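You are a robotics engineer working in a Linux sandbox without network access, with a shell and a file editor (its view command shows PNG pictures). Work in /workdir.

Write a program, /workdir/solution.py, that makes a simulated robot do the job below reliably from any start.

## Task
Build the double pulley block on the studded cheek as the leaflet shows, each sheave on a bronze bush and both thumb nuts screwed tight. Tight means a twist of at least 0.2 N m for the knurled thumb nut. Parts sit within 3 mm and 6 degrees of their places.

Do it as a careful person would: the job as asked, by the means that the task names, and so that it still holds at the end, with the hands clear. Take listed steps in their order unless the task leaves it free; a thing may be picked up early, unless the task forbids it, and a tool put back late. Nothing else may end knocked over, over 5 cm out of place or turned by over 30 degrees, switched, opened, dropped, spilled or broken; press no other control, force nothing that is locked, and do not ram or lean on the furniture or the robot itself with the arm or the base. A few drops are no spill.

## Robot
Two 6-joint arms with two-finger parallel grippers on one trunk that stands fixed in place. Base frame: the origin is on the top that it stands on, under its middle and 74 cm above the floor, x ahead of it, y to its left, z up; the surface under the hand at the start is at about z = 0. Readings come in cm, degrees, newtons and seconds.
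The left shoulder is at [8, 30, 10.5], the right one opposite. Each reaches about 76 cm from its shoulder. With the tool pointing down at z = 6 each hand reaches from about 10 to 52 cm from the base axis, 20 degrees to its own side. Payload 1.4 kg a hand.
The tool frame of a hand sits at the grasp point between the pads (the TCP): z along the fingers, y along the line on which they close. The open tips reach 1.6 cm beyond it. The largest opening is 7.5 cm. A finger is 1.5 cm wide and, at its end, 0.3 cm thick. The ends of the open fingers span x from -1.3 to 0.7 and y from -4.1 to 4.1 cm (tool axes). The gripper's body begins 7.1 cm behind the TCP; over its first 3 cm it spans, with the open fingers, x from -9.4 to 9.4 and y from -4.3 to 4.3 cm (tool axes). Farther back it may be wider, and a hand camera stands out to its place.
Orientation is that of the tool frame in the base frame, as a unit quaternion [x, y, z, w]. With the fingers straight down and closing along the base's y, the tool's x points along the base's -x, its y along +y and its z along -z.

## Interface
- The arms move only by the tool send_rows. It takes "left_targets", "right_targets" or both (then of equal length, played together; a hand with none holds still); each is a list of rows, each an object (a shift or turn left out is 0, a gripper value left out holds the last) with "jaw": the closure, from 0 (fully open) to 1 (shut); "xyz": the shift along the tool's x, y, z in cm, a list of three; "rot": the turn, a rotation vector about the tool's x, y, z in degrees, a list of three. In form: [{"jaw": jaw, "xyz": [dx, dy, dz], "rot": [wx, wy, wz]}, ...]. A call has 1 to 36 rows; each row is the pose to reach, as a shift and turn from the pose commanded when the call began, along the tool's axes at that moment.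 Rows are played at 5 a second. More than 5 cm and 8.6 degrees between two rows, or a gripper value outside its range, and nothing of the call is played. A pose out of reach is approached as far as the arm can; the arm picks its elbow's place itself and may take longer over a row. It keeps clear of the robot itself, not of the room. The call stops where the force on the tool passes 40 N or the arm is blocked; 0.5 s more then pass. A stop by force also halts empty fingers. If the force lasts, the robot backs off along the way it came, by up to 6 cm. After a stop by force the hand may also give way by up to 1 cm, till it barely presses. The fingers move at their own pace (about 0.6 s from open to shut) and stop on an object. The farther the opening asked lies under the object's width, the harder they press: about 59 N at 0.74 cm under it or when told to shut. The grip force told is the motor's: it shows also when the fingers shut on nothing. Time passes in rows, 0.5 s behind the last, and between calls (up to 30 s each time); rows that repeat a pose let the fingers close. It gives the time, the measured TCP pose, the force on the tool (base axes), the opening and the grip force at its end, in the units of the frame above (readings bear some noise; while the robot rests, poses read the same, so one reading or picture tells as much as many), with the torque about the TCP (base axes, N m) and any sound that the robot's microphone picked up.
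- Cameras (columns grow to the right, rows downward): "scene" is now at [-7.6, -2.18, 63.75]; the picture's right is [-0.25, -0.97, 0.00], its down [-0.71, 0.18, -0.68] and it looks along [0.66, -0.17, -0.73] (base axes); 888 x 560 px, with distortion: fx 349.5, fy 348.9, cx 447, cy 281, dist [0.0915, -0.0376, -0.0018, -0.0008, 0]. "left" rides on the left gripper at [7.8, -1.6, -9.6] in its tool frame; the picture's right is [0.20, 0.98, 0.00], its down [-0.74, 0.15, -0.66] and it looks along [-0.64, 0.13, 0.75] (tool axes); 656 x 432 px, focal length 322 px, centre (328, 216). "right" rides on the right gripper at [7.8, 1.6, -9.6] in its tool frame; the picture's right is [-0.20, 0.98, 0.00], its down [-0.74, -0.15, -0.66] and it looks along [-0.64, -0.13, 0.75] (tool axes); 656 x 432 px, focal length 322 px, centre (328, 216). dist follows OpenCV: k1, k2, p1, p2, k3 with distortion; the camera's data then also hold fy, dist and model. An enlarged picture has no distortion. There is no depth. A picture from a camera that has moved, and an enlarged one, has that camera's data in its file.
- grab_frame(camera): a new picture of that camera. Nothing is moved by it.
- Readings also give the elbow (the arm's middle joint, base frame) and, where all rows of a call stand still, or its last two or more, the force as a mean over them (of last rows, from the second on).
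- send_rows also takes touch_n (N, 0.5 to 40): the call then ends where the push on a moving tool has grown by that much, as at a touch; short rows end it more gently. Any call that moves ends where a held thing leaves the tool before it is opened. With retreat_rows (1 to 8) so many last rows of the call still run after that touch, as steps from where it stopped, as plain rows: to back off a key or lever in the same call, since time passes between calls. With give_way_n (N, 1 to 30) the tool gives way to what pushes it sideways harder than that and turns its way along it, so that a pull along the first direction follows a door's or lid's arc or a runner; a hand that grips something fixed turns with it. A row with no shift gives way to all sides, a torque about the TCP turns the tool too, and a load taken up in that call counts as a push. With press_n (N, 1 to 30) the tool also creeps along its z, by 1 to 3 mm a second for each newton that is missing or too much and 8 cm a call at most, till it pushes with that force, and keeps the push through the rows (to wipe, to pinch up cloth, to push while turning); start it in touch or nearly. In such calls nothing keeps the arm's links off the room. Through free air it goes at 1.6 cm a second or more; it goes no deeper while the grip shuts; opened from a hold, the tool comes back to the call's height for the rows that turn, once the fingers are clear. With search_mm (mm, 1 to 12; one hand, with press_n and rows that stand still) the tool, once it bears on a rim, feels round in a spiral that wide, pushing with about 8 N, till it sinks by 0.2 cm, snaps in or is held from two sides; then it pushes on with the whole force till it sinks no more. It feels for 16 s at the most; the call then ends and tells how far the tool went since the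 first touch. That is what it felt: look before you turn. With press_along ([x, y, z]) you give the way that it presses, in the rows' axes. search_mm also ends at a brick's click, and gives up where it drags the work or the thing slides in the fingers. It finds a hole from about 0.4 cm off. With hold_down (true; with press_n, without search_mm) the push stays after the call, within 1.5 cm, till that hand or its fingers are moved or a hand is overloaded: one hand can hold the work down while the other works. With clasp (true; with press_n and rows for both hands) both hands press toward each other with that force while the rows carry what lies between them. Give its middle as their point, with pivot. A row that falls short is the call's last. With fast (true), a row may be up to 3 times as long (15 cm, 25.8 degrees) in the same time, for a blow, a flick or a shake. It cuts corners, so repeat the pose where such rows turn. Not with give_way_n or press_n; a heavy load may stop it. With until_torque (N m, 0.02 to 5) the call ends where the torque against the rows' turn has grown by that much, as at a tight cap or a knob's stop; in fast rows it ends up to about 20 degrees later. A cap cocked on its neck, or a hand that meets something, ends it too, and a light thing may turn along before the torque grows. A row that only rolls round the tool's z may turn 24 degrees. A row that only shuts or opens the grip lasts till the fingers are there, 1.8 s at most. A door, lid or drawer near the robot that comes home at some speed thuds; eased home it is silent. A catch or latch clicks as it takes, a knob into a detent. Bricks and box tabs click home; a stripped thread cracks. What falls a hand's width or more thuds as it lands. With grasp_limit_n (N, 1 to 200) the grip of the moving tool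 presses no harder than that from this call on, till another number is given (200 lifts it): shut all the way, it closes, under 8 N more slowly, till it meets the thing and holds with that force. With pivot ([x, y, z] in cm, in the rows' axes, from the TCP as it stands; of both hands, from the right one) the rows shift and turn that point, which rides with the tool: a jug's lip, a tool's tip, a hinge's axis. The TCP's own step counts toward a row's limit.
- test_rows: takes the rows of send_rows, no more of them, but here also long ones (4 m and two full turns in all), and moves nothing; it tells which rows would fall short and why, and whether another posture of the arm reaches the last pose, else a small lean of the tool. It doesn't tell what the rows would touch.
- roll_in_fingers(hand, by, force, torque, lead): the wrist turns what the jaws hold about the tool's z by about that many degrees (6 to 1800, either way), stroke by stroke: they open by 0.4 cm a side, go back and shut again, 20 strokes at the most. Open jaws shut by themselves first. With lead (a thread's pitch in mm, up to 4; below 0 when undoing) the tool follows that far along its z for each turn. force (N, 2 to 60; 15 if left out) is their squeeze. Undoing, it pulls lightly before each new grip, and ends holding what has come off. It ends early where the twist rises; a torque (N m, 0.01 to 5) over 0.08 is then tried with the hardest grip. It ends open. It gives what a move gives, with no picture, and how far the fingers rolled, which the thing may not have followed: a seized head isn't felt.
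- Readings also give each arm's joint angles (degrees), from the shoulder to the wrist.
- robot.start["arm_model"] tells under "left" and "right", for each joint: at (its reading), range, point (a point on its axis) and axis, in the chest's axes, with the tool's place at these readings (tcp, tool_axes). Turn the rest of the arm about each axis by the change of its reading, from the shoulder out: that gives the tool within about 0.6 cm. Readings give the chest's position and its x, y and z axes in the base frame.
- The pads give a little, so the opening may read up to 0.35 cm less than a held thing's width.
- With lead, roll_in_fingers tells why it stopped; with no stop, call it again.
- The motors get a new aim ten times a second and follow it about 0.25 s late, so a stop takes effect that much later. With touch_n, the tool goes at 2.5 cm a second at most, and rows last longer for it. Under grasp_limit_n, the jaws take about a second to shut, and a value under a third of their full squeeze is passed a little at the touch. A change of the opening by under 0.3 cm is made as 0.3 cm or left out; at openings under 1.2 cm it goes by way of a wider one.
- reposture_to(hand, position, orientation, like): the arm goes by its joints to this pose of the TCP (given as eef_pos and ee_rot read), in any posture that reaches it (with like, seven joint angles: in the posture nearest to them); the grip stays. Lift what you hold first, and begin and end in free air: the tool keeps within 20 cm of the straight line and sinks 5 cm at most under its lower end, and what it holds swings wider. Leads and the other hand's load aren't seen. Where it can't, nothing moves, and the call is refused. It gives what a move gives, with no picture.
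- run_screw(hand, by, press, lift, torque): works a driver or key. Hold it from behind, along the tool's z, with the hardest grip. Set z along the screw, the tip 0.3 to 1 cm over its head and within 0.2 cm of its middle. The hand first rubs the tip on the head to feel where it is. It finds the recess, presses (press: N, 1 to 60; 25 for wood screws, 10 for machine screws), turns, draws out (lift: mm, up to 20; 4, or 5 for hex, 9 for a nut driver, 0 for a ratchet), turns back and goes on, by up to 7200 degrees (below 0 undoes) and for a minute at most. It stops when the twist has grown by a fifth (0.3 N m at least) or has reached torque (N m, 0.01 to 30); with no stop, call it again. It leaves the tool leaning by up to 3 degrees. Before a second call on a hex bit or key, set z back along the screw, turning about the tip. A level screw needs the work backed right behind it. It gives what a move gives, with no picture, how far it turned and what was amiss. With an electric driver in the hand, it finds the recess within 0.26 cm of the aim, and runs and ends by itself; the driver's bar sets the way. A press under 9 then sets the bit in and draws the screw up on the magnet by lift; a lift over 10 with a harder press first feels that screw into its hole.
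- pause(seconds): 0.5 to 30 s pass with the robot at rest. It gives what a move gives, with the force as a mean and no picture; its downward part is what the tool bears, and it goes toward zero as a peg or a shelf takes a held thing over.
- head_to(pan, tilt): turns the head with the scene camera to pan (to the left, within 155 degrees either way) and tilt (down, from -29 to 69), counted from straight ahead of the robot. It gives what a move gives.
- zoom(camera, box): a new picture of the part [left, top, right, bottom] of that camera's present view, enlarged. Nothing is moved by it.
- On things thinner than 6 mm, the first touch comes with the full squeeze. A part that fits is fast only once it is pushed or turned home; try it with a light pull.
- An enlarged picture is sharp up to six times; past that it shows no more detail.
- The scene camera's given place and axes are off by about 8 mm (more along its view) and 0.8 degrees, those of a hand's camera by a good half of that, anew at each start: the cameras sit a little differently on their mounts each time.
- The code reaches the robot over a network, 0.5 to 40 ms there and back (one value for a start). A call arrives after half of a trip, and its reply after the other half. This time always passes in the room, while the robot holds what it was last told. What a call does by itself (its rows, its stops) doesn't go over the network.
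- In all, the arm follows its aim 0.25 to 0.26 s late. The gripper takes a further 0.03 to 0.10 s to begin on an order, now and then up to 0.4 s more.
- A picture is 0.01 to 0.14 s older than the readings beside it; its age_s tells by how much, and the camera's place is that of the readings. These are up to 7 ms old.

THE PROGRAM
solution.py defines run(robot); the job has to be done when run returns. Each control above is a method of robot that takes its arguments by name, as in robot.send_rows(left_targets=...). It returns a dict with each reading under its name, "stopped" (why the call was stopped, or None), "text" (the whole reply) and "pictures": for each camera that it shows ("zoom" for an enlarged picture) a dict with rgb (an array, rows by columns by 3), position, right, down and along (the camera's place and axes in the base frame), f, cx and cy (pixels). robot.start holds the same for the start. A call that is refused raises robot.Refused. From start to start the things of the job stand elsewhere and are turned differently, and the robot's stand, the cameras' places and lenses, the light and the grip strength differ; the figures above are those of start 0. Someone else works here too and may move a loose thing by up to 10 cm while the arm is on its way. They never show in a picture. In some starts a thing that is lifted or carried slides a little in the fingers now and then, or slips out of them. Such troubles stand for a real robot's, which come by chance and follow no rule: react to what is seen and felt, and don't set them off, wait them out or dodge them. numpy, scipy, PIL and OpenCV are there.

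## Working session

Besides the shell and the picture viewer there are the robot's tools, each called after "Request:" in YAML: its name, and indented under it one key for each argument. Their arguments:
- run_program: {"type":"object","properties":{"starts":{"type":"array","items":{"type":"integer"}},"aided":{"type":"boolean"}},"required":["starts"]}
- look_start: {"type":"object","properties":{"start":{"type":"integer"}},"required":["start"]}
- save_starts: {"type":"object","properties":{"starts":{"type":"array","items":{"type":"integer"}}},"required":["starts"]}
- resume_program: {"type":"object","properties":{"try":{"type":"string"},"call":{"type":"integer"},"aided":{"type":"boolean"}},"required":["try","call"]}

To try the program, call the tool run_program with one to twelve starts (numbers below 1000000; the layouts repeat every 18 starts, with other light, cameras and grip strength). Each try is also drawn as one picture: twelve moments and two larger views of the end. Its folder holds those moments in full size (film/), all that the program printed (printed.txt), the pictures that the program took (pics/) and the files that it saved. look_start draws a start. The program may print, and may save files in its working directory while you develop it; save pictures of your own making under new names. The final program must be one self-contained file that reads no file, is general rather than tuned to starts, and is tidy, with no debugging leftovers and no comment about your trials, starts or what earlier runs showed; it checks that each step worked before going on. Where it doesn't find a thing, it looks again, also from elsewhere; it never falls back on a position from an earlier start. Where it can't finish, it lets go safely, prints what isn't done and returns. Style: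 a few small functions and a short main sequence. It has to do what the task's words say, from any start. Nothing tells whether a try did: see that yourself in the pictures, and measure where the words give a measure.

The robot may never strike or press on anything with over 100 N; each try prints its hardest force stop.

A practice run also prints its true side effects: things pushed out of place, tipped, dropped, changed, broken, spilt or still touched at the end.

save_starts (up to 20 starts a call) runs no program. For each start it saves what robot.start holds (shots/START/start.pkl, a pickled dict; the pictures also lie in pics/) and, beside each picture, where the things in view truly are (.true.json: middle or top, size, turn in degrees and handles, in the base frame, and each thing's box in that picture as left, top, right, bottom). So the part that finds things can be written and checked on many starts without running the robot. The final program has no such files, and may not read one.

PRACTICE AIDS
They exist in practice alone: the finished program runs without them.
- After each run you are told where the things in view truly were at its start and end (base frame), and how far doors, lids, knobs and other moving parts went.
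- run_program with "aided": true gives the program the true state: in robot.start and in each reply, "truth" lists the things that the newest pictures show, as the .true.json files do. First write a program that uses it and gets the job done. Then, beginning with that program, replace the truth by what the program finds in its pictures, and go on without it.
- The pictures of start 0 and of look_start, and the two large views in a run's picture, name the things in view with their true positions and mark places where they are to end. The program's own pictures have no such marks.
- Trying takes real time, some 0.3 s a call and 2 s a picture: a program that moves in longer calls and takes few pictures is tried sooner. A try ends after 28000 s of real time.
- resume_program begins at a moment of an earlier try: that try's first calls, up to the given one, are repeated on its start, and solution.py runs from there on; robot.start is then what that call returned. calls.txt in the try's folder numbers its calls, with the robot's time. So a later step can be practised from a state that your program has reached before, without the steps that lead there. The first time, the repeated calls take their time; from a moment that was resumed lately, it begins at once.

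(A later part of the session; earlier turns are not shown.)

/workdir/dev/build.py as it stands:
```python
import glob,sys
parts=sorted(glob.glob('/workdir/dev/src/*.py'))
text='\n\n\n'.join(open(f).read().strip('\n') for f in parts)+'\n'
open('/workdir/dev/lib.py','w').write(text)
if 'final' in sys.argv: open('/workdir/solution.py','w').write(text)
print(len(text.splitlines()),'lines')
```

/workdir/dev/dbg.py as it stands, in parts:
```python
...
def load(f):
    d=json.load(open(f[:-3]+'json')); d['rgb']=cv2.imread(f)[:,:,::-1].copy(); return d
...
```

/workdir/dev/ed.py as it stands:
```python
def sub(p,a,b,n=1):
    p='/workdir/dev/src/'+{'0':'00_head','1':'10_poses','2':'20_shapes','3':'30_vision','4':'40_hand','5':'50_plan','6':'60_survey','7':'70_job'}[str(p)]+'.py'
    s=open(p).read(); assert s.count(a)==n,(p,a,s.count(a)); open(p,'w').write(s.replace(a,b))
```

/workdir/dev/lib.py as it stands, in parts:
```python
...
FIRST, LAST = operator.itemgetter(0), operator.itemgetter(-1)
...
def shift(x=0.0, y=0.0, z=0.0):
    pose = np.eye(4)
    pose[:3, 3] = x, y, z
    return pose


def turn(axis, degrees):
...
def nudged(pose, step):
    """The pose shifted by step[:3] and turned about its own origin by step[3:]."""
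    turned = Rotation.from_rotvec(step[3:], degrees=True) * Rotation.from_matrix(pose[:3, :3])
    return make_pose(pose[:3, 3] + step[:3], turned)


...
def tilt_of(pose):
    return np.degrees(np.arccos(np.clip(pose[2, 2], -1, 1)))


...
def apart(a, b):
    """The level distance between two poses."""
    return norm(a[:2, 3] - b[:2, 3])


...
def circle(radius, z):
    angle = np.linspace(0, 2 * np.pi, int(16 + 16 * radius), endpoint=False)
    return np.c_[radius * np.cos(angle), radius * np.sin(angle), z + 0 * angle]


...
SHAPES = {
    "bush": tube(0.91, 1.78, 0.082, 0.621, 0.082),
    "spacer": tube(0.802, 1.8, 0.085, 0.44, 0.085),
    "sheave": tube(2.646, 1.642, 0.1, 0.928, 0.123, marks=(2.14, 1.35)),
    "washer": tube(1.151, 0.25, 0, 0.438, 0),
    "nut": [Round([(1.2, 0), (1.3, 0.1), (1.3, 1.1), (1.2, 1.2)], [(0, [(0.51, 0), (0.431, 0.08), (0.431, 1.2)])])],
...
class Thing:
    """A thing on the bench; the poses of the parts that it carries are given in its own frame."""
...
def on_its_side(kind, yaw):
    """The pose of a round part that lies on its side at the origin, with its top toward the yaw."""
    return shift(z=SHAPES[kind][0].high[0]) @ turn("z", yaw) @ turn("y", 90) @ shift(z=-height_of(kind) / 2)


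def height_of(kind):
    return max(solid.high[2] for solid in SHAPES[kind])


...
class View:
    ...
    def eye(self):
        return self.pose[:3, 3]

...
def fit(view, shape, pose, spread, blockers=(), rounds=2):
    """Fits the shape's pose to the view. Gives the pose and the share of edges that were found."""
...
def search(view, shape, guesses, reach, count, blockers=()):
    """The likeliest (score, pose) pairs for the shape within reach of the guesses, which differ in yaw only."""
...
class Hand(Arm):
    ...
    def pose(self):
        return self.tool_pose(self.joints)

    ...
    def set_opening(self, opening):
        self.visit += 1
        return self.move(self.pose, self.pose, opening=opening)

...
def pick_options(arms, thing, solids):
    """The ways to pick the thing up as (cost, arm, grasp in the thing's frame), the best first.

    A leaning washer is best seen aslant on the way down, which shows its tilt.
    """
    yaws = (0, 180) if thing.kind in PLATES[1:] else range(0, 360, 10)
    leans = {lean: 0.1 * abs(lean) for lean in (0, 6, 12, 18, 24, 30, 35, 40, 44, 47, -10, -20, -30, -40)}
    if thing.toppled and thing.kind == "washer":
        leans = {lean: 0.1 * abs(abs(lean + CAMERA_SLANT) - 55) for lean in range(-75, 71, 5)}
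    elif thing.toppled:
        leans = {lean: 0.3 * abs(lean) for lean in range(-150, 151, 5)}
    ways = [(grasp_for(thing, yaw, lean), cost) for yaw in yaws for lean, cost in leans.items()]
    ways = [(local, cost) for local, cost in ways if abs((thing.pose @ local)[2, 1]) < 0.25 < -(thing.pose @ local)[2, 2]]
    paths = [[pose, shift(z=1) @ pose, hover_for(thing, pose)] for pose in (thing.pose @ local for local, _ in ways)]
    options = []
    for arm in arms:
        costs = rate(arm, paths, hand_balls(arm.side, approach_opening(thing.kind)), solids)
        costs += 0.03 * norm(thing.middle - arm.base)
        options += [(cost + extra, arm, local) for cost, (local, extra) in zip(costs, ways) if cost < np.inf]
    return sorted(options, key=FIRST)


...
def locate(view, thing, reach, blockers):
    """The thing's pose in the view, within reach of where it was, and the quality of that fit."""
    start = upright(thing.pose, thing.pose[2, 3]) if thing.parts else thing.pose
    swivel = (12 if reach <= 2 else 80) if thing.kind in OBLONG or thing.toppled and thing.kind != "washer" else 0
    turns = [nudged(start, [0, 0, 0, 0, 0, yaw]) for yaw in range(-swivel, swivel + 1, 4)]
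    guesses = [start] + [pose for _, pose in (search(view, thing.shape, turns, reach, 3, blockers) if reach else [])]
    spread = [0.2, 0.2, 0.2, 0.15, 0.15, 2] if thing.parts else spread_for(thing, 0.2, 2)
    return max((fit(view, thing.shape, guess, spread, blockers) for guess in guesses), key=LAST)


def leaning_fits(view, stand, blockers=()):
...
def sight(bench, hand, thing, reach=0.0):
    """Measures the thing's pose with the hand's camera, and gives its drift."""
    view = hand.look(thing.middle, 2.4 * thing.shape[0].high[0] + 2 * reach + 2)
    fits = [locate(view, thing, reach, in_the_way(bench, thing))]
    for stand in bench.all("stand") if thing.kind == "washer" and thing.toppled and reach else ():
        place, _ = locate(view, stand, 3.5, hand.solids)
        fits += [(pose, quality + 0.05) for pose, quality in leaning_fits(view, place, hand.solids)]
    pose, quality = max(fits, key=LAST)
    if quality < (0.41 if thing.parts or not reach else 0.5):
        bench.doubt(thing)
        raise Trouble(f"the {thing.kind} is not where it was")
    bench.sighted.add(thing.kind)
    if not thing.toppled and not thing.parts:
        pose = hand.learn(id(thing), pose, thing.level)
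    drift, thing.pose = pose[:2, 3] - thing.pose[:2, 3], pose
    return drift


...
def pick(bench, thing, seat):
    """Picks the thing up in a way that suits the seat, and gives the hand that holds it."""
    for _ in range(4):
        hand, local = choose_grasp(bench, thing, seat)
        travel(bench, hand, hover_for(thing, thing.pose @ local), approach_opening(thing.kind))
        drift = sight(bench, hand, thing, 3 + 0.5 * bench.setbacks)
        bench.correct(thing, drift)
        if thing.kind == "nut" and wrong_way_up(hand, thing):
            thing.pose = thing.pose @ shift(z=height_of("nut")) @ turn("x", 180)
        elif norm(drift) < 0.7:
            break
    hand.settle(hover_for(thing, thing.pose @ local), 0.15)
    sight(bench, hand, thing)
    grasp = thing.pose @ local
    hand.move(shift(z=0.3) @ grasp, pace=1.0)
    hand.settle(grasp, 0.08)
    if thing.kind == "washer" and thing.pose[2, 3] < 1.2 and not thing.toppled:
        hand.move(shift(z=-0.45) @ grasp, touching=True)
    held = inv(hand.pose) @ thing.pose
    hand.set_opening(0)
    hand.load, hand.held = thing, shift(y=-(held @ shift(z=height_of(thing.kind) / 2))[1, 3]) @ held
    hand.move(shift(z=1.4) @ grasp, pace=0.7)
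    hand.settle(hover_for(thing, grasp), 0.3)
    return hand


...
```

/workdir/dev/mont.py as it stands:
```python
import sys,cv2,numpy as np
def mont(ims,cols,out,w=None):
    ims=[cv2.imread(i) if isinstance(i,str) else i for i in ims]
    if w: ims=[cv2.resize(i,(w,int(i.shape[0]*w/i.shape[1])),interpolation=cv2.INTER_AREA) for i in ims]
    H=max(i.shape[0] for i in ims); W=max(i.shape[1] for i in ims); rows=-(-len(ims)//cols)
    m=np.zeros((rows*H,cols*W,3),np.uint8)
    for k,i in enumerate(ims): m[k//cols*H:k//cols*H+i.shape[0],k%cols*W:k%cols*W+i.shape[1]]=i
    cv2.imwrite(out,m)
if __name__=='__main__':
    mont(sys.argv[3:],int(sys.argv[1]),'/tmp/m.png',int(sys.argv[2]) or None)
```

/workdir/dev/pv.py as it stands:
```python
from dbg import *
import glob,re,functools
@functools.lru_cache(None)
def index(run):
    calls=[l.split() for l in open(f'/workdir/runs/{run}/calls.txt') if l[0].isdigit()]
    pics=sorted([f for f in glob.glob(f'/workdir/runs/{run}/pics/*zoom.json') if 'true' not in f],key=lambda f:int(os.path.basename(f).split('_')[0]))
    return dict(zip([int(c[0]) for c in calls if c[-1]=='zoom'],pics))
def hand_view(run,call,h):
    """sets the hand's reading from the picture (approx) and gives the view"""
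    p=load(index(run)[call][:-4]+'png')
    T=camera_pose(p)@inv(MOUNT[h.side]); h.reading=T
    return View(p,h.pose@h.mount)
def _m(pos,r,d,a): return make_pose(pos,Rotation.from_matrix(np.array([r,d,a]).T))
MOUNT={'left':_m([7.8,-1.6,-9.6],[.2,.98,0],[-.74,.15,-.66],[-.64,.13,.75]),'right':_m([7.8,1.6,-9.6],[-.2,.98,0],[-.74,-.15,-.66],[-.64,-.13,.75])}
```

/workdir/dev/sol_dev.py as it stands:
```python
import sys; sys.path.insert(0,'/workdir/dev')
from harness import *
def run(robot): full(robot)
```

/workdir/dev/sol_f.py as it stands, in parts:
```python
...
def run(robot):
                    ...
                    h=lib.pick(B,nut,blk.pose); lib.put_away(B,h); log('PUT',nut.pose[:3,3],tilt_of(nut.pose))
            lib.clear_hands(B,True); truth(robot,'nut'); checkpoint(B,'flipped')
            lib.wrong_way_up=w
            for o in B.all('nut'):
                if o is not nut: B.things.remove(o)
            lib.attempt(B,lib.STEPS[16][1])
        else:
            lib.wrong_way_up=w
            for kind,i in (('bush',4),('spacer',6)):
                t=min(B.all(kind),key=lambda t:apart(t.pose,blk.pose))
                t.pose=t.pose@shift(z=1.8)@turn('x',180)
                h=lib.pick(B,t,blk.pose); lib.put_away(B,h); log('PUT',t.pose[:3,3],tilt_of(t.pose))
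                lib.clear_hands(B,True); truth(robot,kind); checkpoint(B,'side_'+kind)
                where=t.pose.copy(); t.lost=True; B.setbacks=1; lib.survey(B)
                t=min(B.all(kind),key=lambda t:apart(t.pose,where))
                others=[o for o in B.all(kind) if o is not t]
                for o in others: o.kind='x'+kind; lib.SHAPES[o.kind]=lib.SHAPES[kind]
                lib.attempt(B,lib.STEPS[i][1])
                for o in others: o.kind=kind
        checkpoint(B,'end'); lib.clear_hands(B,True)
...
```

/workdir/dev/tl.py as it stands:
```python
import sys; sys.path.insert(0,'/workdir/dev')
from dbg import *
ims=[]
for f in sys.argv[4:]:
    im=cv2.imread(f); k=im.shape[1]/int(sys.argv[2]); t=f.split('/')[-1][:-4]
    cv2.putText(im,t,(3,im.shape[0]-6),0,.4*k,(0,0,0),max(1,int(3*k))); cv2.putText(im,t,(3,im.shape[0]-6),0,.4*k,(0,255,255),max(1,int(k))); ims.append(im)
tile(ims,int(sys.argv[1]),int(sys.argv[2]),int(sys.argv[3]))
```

```bash
cd /workdir && for s in 123 115; do echo == $s; grep -v '   mv' runs/037_start$s/log.txt | sed -n '/CHECKPOINT 4/,$p' | grep -v -E 'glance|hold|see [lr] cheek|CHECKP|File|\^' | sed -E 's/SORT.* (nu\([^)]*\)[0-9]*).*(nu\([^)]*\)[0-9]*).*/SORT \1 \2/' | cut -c1-150 | head -32; done; echo == 120;  grep -v '   mv' runs/037_start120/log.txt | sed -n '/side_spacer/,$p' | grep -v -E 'glance|hold|see [lr] cheek|CHECKP' | sed -E 's/(le|ch|st|ho|ra|to|sh|nu|wa|bu)\([^)]*\)[0-9]* ?//g' | cut -c1-150
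```

```text
== 123
[130 166]  grasp nut left [35.04  0.47  1.2 ] tilt180 lean130
[134 188]  see l nut q0.59 [ 0.26 -0.13 -0.12 -0.74  0.58 -0.16] z1.08 tilt179.1 true[-1.5   0.26] 
[138 191]  see l nut q0.65 [ 0.08  0.14 -0.01  0.31  0.17 -0.75] z1.07 tilt179.1 true[-1.58  0.12] 
[154 220] PUT [27.74 18.27  1.3 ] 90.0
[154 220]  grasp nut right [27.74 18.27  1.3 ] tilt90 lean45
[158 238]  see r nut q0.57 [ 0.23  0.8  -0.04  0.54  0.07 -0.15] z1.26 tilt90.5 true[-1.58 -1.27] 
[158 238]  grasp nut right [27.98 19.07  1.26] tilt90 lean45
[160 241]  see r nut q0.61 [ 0.1  -0.04  0.06 -0.08 -0.11 -1.17] z1.32 tilt90.4 true[-1.67 -1.23] 
[162 243]  see r nut q0.44 [-0.19 -0.14  0.04  0.3  -0.18  0.15] z1.36 tilt90.8 true[-1.49 -1.09] 
[176 273] PUT [32.39 -9.37  0.  ] 0.0
[180 282] TRUTH [('knurled thumb nut', None, None, 180), ('knurled thumb nut', None, None, 0)]
[180 282] STEP 16 putting on a nut
[180 282]  grasp nut right [32.39 -9.37  0.  ] tilt0 lean0
[182 292]  see r nut q0.75 [ 0.27  0.02 -0.32 -0.39  0.08  0.03] z-0.32 tilt0.4 true[-1.17 -0.15] 
[183 292]  WRONG True tilt 0.40074116017634
[183 292]  grasp nut right [32.67 -9.34  0.88] tilt180 lean130
[185 300]  see r nut q0.71 [ 0.09  0.04  0.11  0.43  0.22 -0.17] z0.99 tilt179.7 true[-1.26 -0.2 ] 
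[186 300]  WRONG False tilt 179.69988586593402
[188 301]  see r nut q0.73 [-0.1   0.04  0.04  0.03  0.03  1.06] z1.03 tilt179.7 true[-1.16 -0.24] 
[199 325]  grasp nut left [32.62 -9.52  1.3 ] tilt90 lean40
[203 343]  see l nut q0.59 [ 0.62 -0.26 -0.01 -0.3   0.16 -0.32] z1.29 tilt90.2 true[-1.94  0.78] 
[204 343]  WRONG False tilt 90.15843010879878
[207 345]  see l nut q0.40 [0. 0. 0. 0. 0. 0.] z1.29 tilt90.2 true[-1.94  0.78] 
[207 345] SETBACK the nut is not where it was < attempt add_part pick sight
[238 357]  SORT le(58,-10,0.0)0 ch(17,3,-0.0)0 st(49,-10,0.0)0 ho(33,-34,1.8)107 ra(33,-34,0.0)0 to(43,-35,1.8)141 nu(50,-30,0.0)140 sh(43,5,0.0)139 s
[238 357]  SORT nu(50,-30,0.0)140 nu(34,-9,1.3 T91)110
[238 357]  grasp nut left [33.69 -9.28  1.31] tilt91 lean40
[241 396]  see l nut q0.21 [0. 0. 0. 0. 0. 0.] z1.31 tilt90.6 true[-2.39  0.28] 
[241 396] SETBACK the nut is not where it was < attempt add_part pick sight
[271 407]  SORT le(58,-10,0.0)0 ch(17,3,-0.0)0 st(49,-10,0.0)0 ho(33,-34,1.8)106 ra(33,-34,0.0)0 to(43,-35,1.8)141 nu(50,-30,0.0)141 sh(43,5,0.0)140 s
[271 407]  SORT nu(50,-30,0.0)141 nu(34,-9,1.3 T91)111
[368 520]  SORT nu(50,-30,0.0)143 nu(34,-9,1.3 T91)111
== 115
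[106 145]  grasp nut right [ 22.6  -21.02   1.2 ] tilt180 lean130
[108 178]  see r nut q0.65 [ 0.68 -0.34  0.06 -0.41 -0.32  0.17] z1.26 tilt179.5 true[0.01 0.06] 
[108 178]  grasp nut right [ 23.29 -21.36   1.26] tilt179 lean130
[110 182]  see r nut q0.65 [ 0.01 -0.02 -0.03 -0.13 -0.14 -0.  ] z1.23 tilt179.3 true[-0.    0.08] 
[111 182]  see r nut q0.66 [-0.04  0.02  0.01  0.09  0.15  0.  ] z1.24 tilt179.5 true[0.04 0.06] 
[122 210] PUT [ 29.99 -24.35   1.3 ] 90.0
[122 210]  grasp nut left [ 29.99 -24.35   1.3 ] tilt90 lean45
[127 231]  see l nut q0.52 [ 1.29 -0.82  0.16 -1.63 -0.2   1.06] z1.46 tilt91.6 true[-0.38  1.07] 
[127 231]  grasp nut left [ 31.28 -25.17   1.46] tilt92 lean50
[130 235]  see l nut q0.56 [ 0.04  0.16  0.07 -0.53  0.14  0.82] z1.53 tilt92.1 true[-0.42  0.91] 
[133 237]  see l nut q0.39 [0. 0. 0. 0. 0. 0.] z1.53 tilt92.1 true[-0.42  0.91] 
[133 237] Traceback (most recent call last):
    h=lib.pick(B,nut,blk.pose); lib.put_away(B,h); log('PUT',nut.pose[:3,3],tilt_of(nut.pose))
    sight(bench, hand, thing)
    try: return sight0(bench,hand,thing,*a,**k)
    raise Trouble(f"the {thing.kind} is not where it was")
lib.Trouble: the nut is not where it was

== 120
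[258 379]  SORT sp(45,-13,0.0)122 sp(28,-14,0.0)118 sp(38,10,0.0)98
[258 379]  SORT sp(45,-13,0.0)122 sp(28,-14,0.0)118 sp(50,-39,0.9 T92)105 sp(38,10,0.0)98
[258 379] STEP 6 putting on a spacer
[258 379]  grasp spacer right [ 49.57 -38.8    0.87] tilt92 lean95
[260 416]  see r spacer q0.74 [-0.46 -0.44 -0.12  1.27 -0.28 15.64] z0.76 tilt90.9 true[1.99 1.35] 
[263 419]  see r spacer q0.76 [-0.04 -0.24  0.03  0.05 -0.75 -0.16] z0.78 tilt90.7 true[2.03 1.59] 
[273 440]  grasp spacer right [ 48.68 -39.01   0.8 ] tilt90 lean80
[276 445]  see r spacer q0.80 [ 0.19  0.72  0.05 -1.09  0.27  2.42] z0.85 tilt91.1 true[1.93 1.49] 
[276 445]  grasp spacer right [ 48.87 -38.29   0.85] tilt91 lean80
[278 448]  see r spacer q0.79 [-0.01 -0.04 -0.   -0.14  0.01  0.06] z0.85 tilt91.3 true[1.93 1.53] 
[280 449]  see r spacer q0.81 [ 0.04  0.01  0.01  0.5   0.96 -0.04] z0.86 tilt90.9 true[1.89 1.51] 
[294 473]  grasp spacer right [ 48.89 -39.11   0.8 ] tilt90 lean85
[296 478]  see r spacer q0.73 [ 0.32  0.9  -0.04 -0.97  0.31 -2.03] z0.77 tilt91.0 true[1.99 1.52] 
[296 478]  grasp spacer right [ 49.21 -38.22   0.77] tilt91 lean85
[298 481]  see r spacer q0.77 [ 0.01  0.01 -0.02  0.02 -0.14  0.03] z0.75 tilt91.0 true[1.98 1.51] 
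[299 481]  see r spacer q0.77 [ 0.   -0.01 -0.01  0.12 -0.26  0.04] z0.74 tilt90.8 true[1.98 1.52] 
[310 504]  grasp spacer right [ 48.72 -39.03   0.8 ] tilt90 lean80
[313 510]  see r spacer q0.76 [ 0.19  0.47  0.06 -1.09  0.24  0.97] z0.87 tilt91.1 true[1.99 1.66] 
[317 513]  see r spacer q0.83 [ 0.03  0.03 -0.02  0.34  0.69 -0.1 ] z0.85 tilt90.9 true[1.96 1.62] 
[331 538]  grasp spacer right [ 49.1  -38.07   0.  ] tilt0 lean0
[334 545]  see r spacer q0.20 [0. 0. 0. 0. 0. 0.] z0.00 tilt0.0 true[2.1  1.87] 
[334 545] SETBACK the spacer is not where it was < attempt add_part pick sight
[337 554] SHORT right hand out of reach, approached as far as the arm can: row 30 (row 30: joint 4 at its end (1 is at the shoulder); short by 1.1 cm 
[368 558]  SORT sp(45,-12,0.0)119 sp(28,-13,0.0)116 sp(38,12,0.0)107
[368 558]  SORT sp(45,-12,0.0)119 sp(28,-13,0.0)116 sp(38,12,0.0)107 sp(26,2,0.8 T90)103
[368 558] SETBACK there is no way to grip the spacer < attempt add_part pick choose_grasp
[396 558]  SORT sp(45,-12,0.0)123 sp(28,-13,0.0)117 sp(38,11,0.0)98
[396 558]  SORT sp(45,-12,0.0)123 sp(28,-13,0.0)117 sp(50,-36,0.8 T90)101 sp(38,11,0.0)98
[396 558]  grasp spacer right [ 28.22 -12.79   0.  ] tilt0 lean0
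[399 626]  see r spacer q0.76 [-0.59 -1.19 -0.12  0.14  0.48 -0.07] z-0.12 tilt0.5 true[1.27 0.18] 
[399 626]  grasp spacer right [ 27.63 -13.98  -0.12] tilt0 lean0
[401 630]  see r spacer q0.77 [ 0.17 -0.04  0.01 -0.22 -0.26  0.02] z-0.12 tilt0.2 true[1.11 0.22] 
[403 631]  see r spacer q0.80 [-0.03  0.03  0.04 -0.37 -0.11  0.06] z-0.08 tilt0.5 true[1.13 0.19] 
[432 660]  seat spacer q0.78 dz -0.02
```

```bash
cd /workdir && export PYTHONPATH=dev:$PYTHONPATH OMP_NUM_THREADS=1; python3 dev/tl.py 3 440 290 runs/037_start123/d0203.jpg runs/037_start123/d0207.jpg runs/037_start123/d0241.jpg runs/037_start115/d0127.jpg runs/037_start115/d0133.jpg runs/037_start123/d0185.jpg; grep -E '^\[(20[0-3]|239|24[01]) ' runs/037_start123/log.txt | cut -c1-150
```

```text
[200 333]    mv r 32 [ 12.71 -42.29  14.33] miss [ 0.08  0.27  0.23  0.57 -0.24 -0.34] F [1.2, -2.4, 1.7] Mz 0.06 op 3.4 drive
[202 343]    mv l 35 [29.55 -5.16  5.33] miss [ 0.01  0.02  0.2  -0.09 -0.14  0.17] F [0.4, -0.8, 4.0] Mz 0.01 op 3.91 drive
[203 343]  see l nut q0.59 [ 0.62 -0.26 -0.01 -0.3   0.16 -0.32] z1.29 tilt90.2 true[-1.94  0.78] 
[240 396]    mv l 36 [29.93 -5.18  5.45] miss [-0.17 -0.06  0.35 -0.47  0.15  0.06] F [1.6, -0.1, 2.8] Mz 0.05 op 3.91 drive
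[241 396]  see l nut q0.21 [0. 0. 0. 0. 0. 0.] z1.31 tilt90.6 true[-2.39  0.28] 
[241 396] SETBACK the nut is not where it was < attempt add_part pick sight
```

View /tmp/m.png

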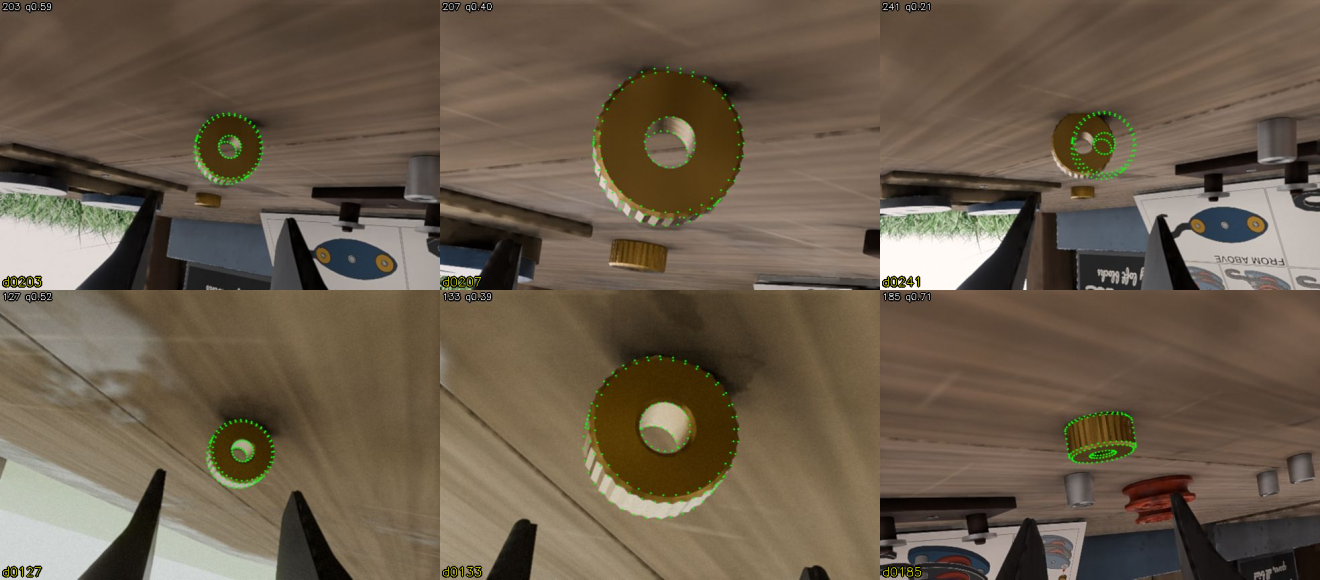

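```bash
cd /workdir && export PYTHONPATH=dev:$PYTHONPATH OMP_NUM_THREADS=1; cat > dev/t45.py <<'EOF'
from dbg import *
import pv, lib
def wide(view,th,reach,blk):
    start=th.pose
    G=[shift(x,y)@start for x,y,_ in circle(.45*reach,0)[::5]]+[start]
    return max((fit(view,th.shape,g,[.6,.6,.15,1,1,5],blk,4) for g in G),key=LAST)
for run,call,side,P in (('037_start123',241,'left',(33.2,-9.8)),('037_start115',130,'left',(31.3,-25.1)),('037_start123',160,'right',(28.05,19.05))):
    B,_=pickle.load(open(f'runs/{run}/cp_4.pkl','rb')); h=B.hands[side]; v=pv.hand_view(run,call,h)
    d=np.array(P)-v.eye[:2]; yaw=np.degrees(np.arctan2(-d[1],-d[0]))
    best=max((fit(v,SHAPES['nut'],shift(P[0]+dx,P[1]+dy,0)@turn('z',yaw+dw)@shift(-.6)@on_its_side('nut',0),[.3,.3,.2,2,2,4],h.solids,3) for dx in(-.6,0,.6) for dy in(-.6,0,.6) for dw in(-12,0,12)),key=LAST)
    T=best[0]; print(run,T[:3,3],best[1],'elev',(v.eye[2]-T[2,3])/norm(v.eye-T[:3,3]))
    rng=np.random.default_rng(0)
    for name in ('locate','single','wide'):
        o=[]; t0=time.time(); rng=np.random.default_rng(0)
        for i in range(10):
            th=Thing('nut',nudged(T,np.r_[rng.normal(0,1,2),0,0,0,rng.normal(0,8)]))
            F,q={'locate':lambda:locate(v,th,3,h.solids),'single':lambda:fit(v,th.shape,th.pose,[1,1,.2,1,1,8],h.solids,4),'wide':lambda:wide(v,th,3,h.solids)}[name]()
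            o.append('%.1f>%.1f(%.0f)'%(apart(th.pose,T),apart(F,T),100*q))
        print(' ',name,*o,'%.1fs'%((time.time()-t0)/10))
EOF
python3 dev/t45.py
```

```text
037_start123 [ 33.4  -10.01   1.28] 0.584833562374115 elev 0.18970376510991235
  locate 0.2>0.1(54) 0.5>0.1(57) 1.6>1.6(20) 1.4>0.3(22) 2.3>2.1(22) 0.9>1.0(23) 1.1>1.0(21) 1.5>0.7(38) 0.9>0.9(19) 1.0>0.9(22) 0.2s
  single 0.2>0.0(59) 0.5>0.0(57) 1.6>0.0(59) 1.4>0.1(57) 2.3>0.0(60) 0.9>0.0(48) 1.1>0.1(50) 1.5>0.0(56) 0.9>0.0(57) 1.0>0.1(49) 0.1s
  wide 0.2>0.0(60) 0.5>0.0(59) 1.6>0.2(55) 1.4>0.0(59) 2.3>0.0(59) 0.9>0.0(59) 1.1>0.0(59) 1.5>0.0(59) 0.9>0.1(59) 1.0>0.0(58) 1.1s
037_start115 [ 31.36 -24.97   1.45] 0.565477192401886 elev 0.3416612098862926
  locate 0.2>0.0(58) 0.5>0.0(58) 1.6>0.0(52) 1.4>0.0(53) 2.3>0.0(52) 0.9>0.1(56) 1.1>0.0(57) 1.5>0.1(57) 0.9>0.1(53) 1.0>0.0(55) 0.3s
  single 0.2>0.0(55) 0.5>0.0(57) 1.6>0.0(56) 1.4>0.0(55) 2.3>0.0(56) 0.9>0.0(56) 1.1>0.0(56) 1.5>0.0(56) 0.9>0.0(56) 1.0>0.0(56) 0.1s
  wide 0.2>0.0(61) 0.5>0.0(62) 1.6>0.0(61) 1.4>0.0(58) 2.3>0.0(59) 0.9>0.0(58) 1.1>0.0(56) 1.5>0.0(58) 0.9>0.0(56) 1.0>0.0(57) 0.8s
037_start123 [27.99 19.08  1.24] 0.6098523139953613 elev 0.28332768986180623
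  locate 0.2>0.0(60) 0.5>0.0(59) 1.6>0.0(59) 1.4>0.0(59) 2.3>0.0(57) 0.9>0.0(60) 1.1>0.0(60) 1.5>0.0(53) 0.9>0.0(59) 1.0>0.0(58) 0.3s
  single 0.2>0.0(60) 0.5>0.0(58) 1.6>0.0(60) 1.4>0.0(53) 2.3>0.0(60) 0.9>0.0(58) 1.1>0.0(59) 1.5>0.0(58) 0.9>0.1(58) 1.0>0.0(60) 0.1s
  wide 0.2>0.0(61) 0.5>0.0(61) 1.6>0.0(59) 1.4>0.0(60) 2.3>0.0(60) 0.9>0.1(61) 1.1>0.0(60) 1.5>0.0(60) 0.9>0.0(60) 1.0>0.0(61) 0.8s
```

```bash
cd /workdir && export PYTHONPATH=dev:$PYTHONPATH OMP_NUM_THREADS=1; python3 - <<'EOF'
from ed import sub
sub(6,'''    guesses = [start] + [pose for _, pose in (search(view, thing.shape, turns, reach, 3, blockers) if reach else [])]
''','''    guesses = [start]
    if reach:
        found = [pose for _, pose in search(view, thing.shape, turns, reach, 3, blockers)]
        guesses += found or [fit(view, thing.shape, start, [reach / 3, reach / 3, 0.2, 1, 1, swivel / 10], blockers, 4)[0]]
''')
sub(6,"if quality < (0.41 if thing.parts or not reach else 0.5):",'if quality < (0.3 if not reach else 0.41 if thing.parts or thing.kind == "nut" else 0.5):')
sub(6,'''    """Measures the thing's pose with the hand's camera, and gives its drift."""''','''    """Measures the thing's pose with the hand's camera, and gives its drift. With no reach it only refines the pose."""''')
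sub(5,'''        leans = {lean: 0.3 * abs(lean) for lean in range(-150, 151, 5)}
''','''        leans = {lean: 0.3 * min(abs(lean), 180 if thing.kind == "nut" else 180 - abs(lean)) for lean in range(-150, 151, 5)}
''')
sub(2,'''def height_of(kind):''','''def turned_over(kind, pose):
    return pose @ shift(z=height_of(kind)) @ turn("x", 180)


def height_of(kind):''')
sub(7,'''            thing.pose = thing.pose @ shift(z=height_of("nut")) @ turn("x", 180)
''','''            thing.pose = turned_over("nut", thing.pose)
''')
sub(7,'''    held = inv(hand.pose) @ thing.pose
    hand.set_opening(0)
''','''    held = inv(hand.pose) @ thing.pose
    if held[2, 2] > 0 and thing.kind != "nut":
        held = turned_over(thing.kind, held)
    hand.set_opening(0)
''')
EOF
python3 dev/build.py
python3 - <<'EOF'
import re
s=open('/workdir/dev/sol_f.py').read()
s=s.replace("""                t.pose=t.pose@shift(z=1.8)@turn('x',180)
                h=lib.pick(B,t,blk.pose); lib.put_away""","""                t.pose=t.pose@shift(z=1.8)@turn('x',180); to=lib.turned_over; lib.turned_over=lambda k,p:p
                po=lib.pick_options; lib.pick_options=lambda a,th,so: [o for o in po(a,th,so) if 180-tilt_of(o[2])<133]
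                h=lib.pick(B,t,blk.pose); lib.turned_over=to; lib.pick_options=po; lib.put_away""")
s=s.replace("(('bush',4),('spacer',6))","(('spacer',6),('bush',4))")
open('/workdir/dev/sol_f.py','w').write(s)
EOF
cp dev/sol_f.py solution.py
```

```text
1593 lines
```

Request:
run_program:
  starts: [123,115,120]
  aided: true

```text
start 123: the program ran to its end; ended at 412 s after 252 calls; force stops 0; side effects: none; picture: runs/038_start123/film.png
truly, at the start (base frame, cm): studded cheek middle [30.5, -10.1, 3.9], turned -87.0 degrees; hook plate middle [31.5, -37.9, 2.2], turned -90.0 degrees; top cheek middle [40.7, -35.3, 2.2], turned -90.0 degrees; bronze bush middle [19.7, -8.8, 0.9], turned -69.0 degrees; rope sheave middle [40.4, 4.8, 0.8], turned 114.0 degrees; steel spacer middle [38.8, -4.4, 0.9], turned 103.0 degrees; steel spacer middle [32.2, 10.2, 0.9], turned -52.0 degrees; bronze bush middle [19.4, -14.8, 0.9], turned -2.0 degrees; rope sheave middle [48.9, 15.0, 0.8], turned -53.0 degrees; steel spacer middle [23.1, 10.0, 0.9], turned 12.0 degrees; steel spacer middle [36.3, 13.8, 0.9], turned 156.0 degrees; thick washer middle [46.5, -7.0, 2.3], turned -90.0 degrees; thick washer middle [46.5, -13.0, 2.3], turned -90.0 degrees; knurled thumb nut middle [33.8, 0.6, 0.6], turned -178.0 degrees; knurled thumb nut middle [47.8, -30.3, 0.6], turned 115.0 degrees; pulley leaflet middle [65.5, -10.1, 13.3], turned -89.0 degrees
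truly, at the end (base frame, cm): studded cheek middle [15.6, 2.8, 3.9], turned -73.0 degrees; hook plate middle [31.5, -37.9, 2.2], turned -90.0 degrees; top cheek middle [40.7, -35.3, 2.2], turned -90.0 degrees; bronze bush middle [19.7, -8.8, 0.9], turned -69.0 degrees; rope sheave middle [40.4, 4.8, 0.8], turned 114.0 degrees; steel spacer middle [38.8, -4.4, 0.9], turned 103.0 degrees; steel spacer middle [32.2, 10.2, 0.9], turned -52.0 degrees; bronze bush middle [19.4, -14.8, 0.9], turned -2.0 degrees; rope sheave middle [48.9, 15.0, 0.8], turned -53.0 degrees; steel spacer middle [23.1, 10.0, 0.9], turned 12.0 degrees; steel spacer middle [36.3, 13.8, 0.9], turned 156.0 degrees; thick washer middle [46.5, -7.0, 2.3], turned -90.0 degrees; thick washer middle [46.5, -13.0, 2.3], turned -90.0 degrees; knurled thumb nut middle [17.0, -1.7, 7.6], turned -6.0 degrees; knurled thumb nut middle [47.8, -30.3, 0.6], turned 115.0 degrees

start 115: the program ran to its end; ended at 178 s after 110 calls; force stops 0; side effects: none; picture: runs/038_start115/film.png
truly, at the start (base frame, cm): studded cheek middle [44.6, -39.0, 3.9], turned -63.0 degrees; hook plate middle [56.2, -32.8, 2.2], turned -45.0 degrees; top cheek middle [60.8, -24.5, 2.2], turned -45.0 degrees; bronze bush middle [60.9, -15.3, 0.9], turned -79.0 degrees; rope sheave middle [37.1, -9.4, 0.8], turned -88.0 degrees; steel spacer middle [38.0, 9.0, 0.9], turned 34.0 degrees; steel spacer middle [27.3, -10.2, 0.9], turned 90.0 degrees; bronze bush middle [35.0, -16.3, 0.9], turned -28.0 degrees; rope sheave middle [26.1, -1.2, 0.8], turned -29.0 degrees; steel spacer middle [17.1, 15.0, 0.9], turned -155.0 degrees; steel spacer middle [21.7, 15.5, 0.9], turned -42.0 degrees; thick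 washer middle [44.9, -0.4, 2.3], turned -45.0 degrees; thick washer middle [48.5, -3.3, 1.6], turned -39.0 degrees; knurled thumb nut middle [23.3, -21.3, 0.6], turned 93.0 degrees; knurled thumb nut middle [44.4, -14.3, 0.6], turned -137.0 degrees; pulley leaflet middle [56.7, 15.0, 13.3], turned -44.0 degrees
truly, at the end (base frame, cm): studded cheek middle [16.9, 4.1, 3.9], turned -77.0 degrees; hook plate middle [56.2, -32.8, 2.2], turned -45.0 degrees; top cheek middle [60.8, -24.5, 2.2], turned -45.0 degrees; bronze bush middle [60.9, -15.3, 0.9], turned -79.0 degrees; rope sheave middle [37.1, -9.4, 0.8], turned -88.0 degrees; steel spacer middle [38.0, 9.0, 0.9], turned 34.0 degrees; steel spacer middle [27.3, -10.2, 0.9], turned 90.0 degrees; bronze bush middle [35.0, -16.3, 0.9], turned -28.0 degrees; rope sheave middle [26.1, -1.2, 0.8], turned -29.0 degrees; steel spacer middle [17.1, 15.0, 0.9], turned -155.0 degrees; steel spacer middle [21.7, 15.5, 0.9], turned -42.0 degrees; thick washer middle [44.9, -0.4, 2.3], turned -45.0 degrees; thick washer middle [48.5, -3.3, 1.6], turned -39.0 degrees; knurled thumb nut middle [16.4, -24.7, 0.6], turned 88.0 degrees; knurled thumb nut middle [44.4, -14.3, 0.6], turned -137.0 degrees
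failed ^
  File "/workdir/dev/harness.py", line 54, in sight
    try: return sight0(bench,hand,thing,*a,**k)
                ~~~~~~^^^^^^^^^^^^^^^^^^^^^^^^^
  File "/workdir/dev/lib.py", line 1001, in sight
    raise Trouble(f"the {thing.kind} is not where it was")
lib.Trouble: the nut is not where it was

start 120: the program ran to its end; ended at 495 s after 324 calls; force stops 0; side effects: none; picture: runs/038_start120/film.png
truly, at the start (base frame, cm): studded cheek middle [27.3, 5.2, 3.9], turned -105.0 degrees; hook plate middle [26.5, -32.9, 2.2], turned -90.0 degrees; top cheek middle [35.7, -30.3, 2.2], turned -90.0 degrees; bronze bush middle [15.4, 1.0, 0.9], turned 27.0 degrees; rope sheave middle [15.0, 23.5, 0.8], turned -111.0 degrees; steel spacer middle [28.9, -13.8, 0.9], turned -135.0 degrees; steel spacer middle [38.6, 10.5, 0.9], turned -12.0 degrees; bronze bush middle [45.1, 12.0, 0.9], turned 137.0 degrees; rope sheave middle [31.1, 31.8, 0.8], turned 172.0 degrees; steel spacer middle [26.1, -8.1, 0.9], turned 87.0 degrees; steel spacer middle [45.9, -12.8, 0.9], turned -34.0 degrees; thick washer middle [41.5, -2.0, 2.3], turned -90.0 degrees; thick washer middle [41.5, -8.0, 2.3], turned -90.0 degrees; knurled thumb nut middle [18.4, -12.5, 0.6], turned 111.0 degrees; knurled thumb nut middle [13.7, -11.2, 0.6], turned -177.0 degrees; pulley leaflet middle [60.2, -9.8, 13.3], turned -90.0 degrees
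truly, at the end (base frame, cm): studded cheek middle [25.8, 1.5, 3.9], turned -48.0 degrees; hook plate middle [26.5, -32.9, 2.2], turned -90.0 degrees; top cheek middle [35.7, -30.3, 2.2], turned -90.0 degrees; bronze bush middle [25.8, 1.5, 1.7], turned -44.0 degrees; rope sheave middle [15.0, 23.5, 0.8], turned -111.0 degrees; steel spacer middle [28.9, -13.8, 0.9], turned -135.0 degrees; steel spacer middle [38.6, 10.5, 0.9], turned -12.0 degrees; bronze bush middle [45.1, 12.0, 0.9], turned 137.0 degrees; rope sheave middle [31.1, 31.8, 0.8], turned 172.0 degrees; steel spacer middle [22.7, 4.9, 1.7], turned -98.0 degrees; steel spacer middle [45.9, -12.8, 0.9], turned -34.0 degrees; thick washer middle [41.5, -2.0, 2.3], turned -90.0 degrees; thick washer middle [41.5, -8.0, 2.3], turned -90.0 degrees; knurled thumb nut middle [18.4, -12.5, 0.6], turned 111.0 degrees; knurled thumb nut middle [13.7, -11.2, 0.6], turned -177.0 degrees
```

```bash
cd /workdir && cp dev/sol_dev.py solution.py
```

```text
(no output)
```

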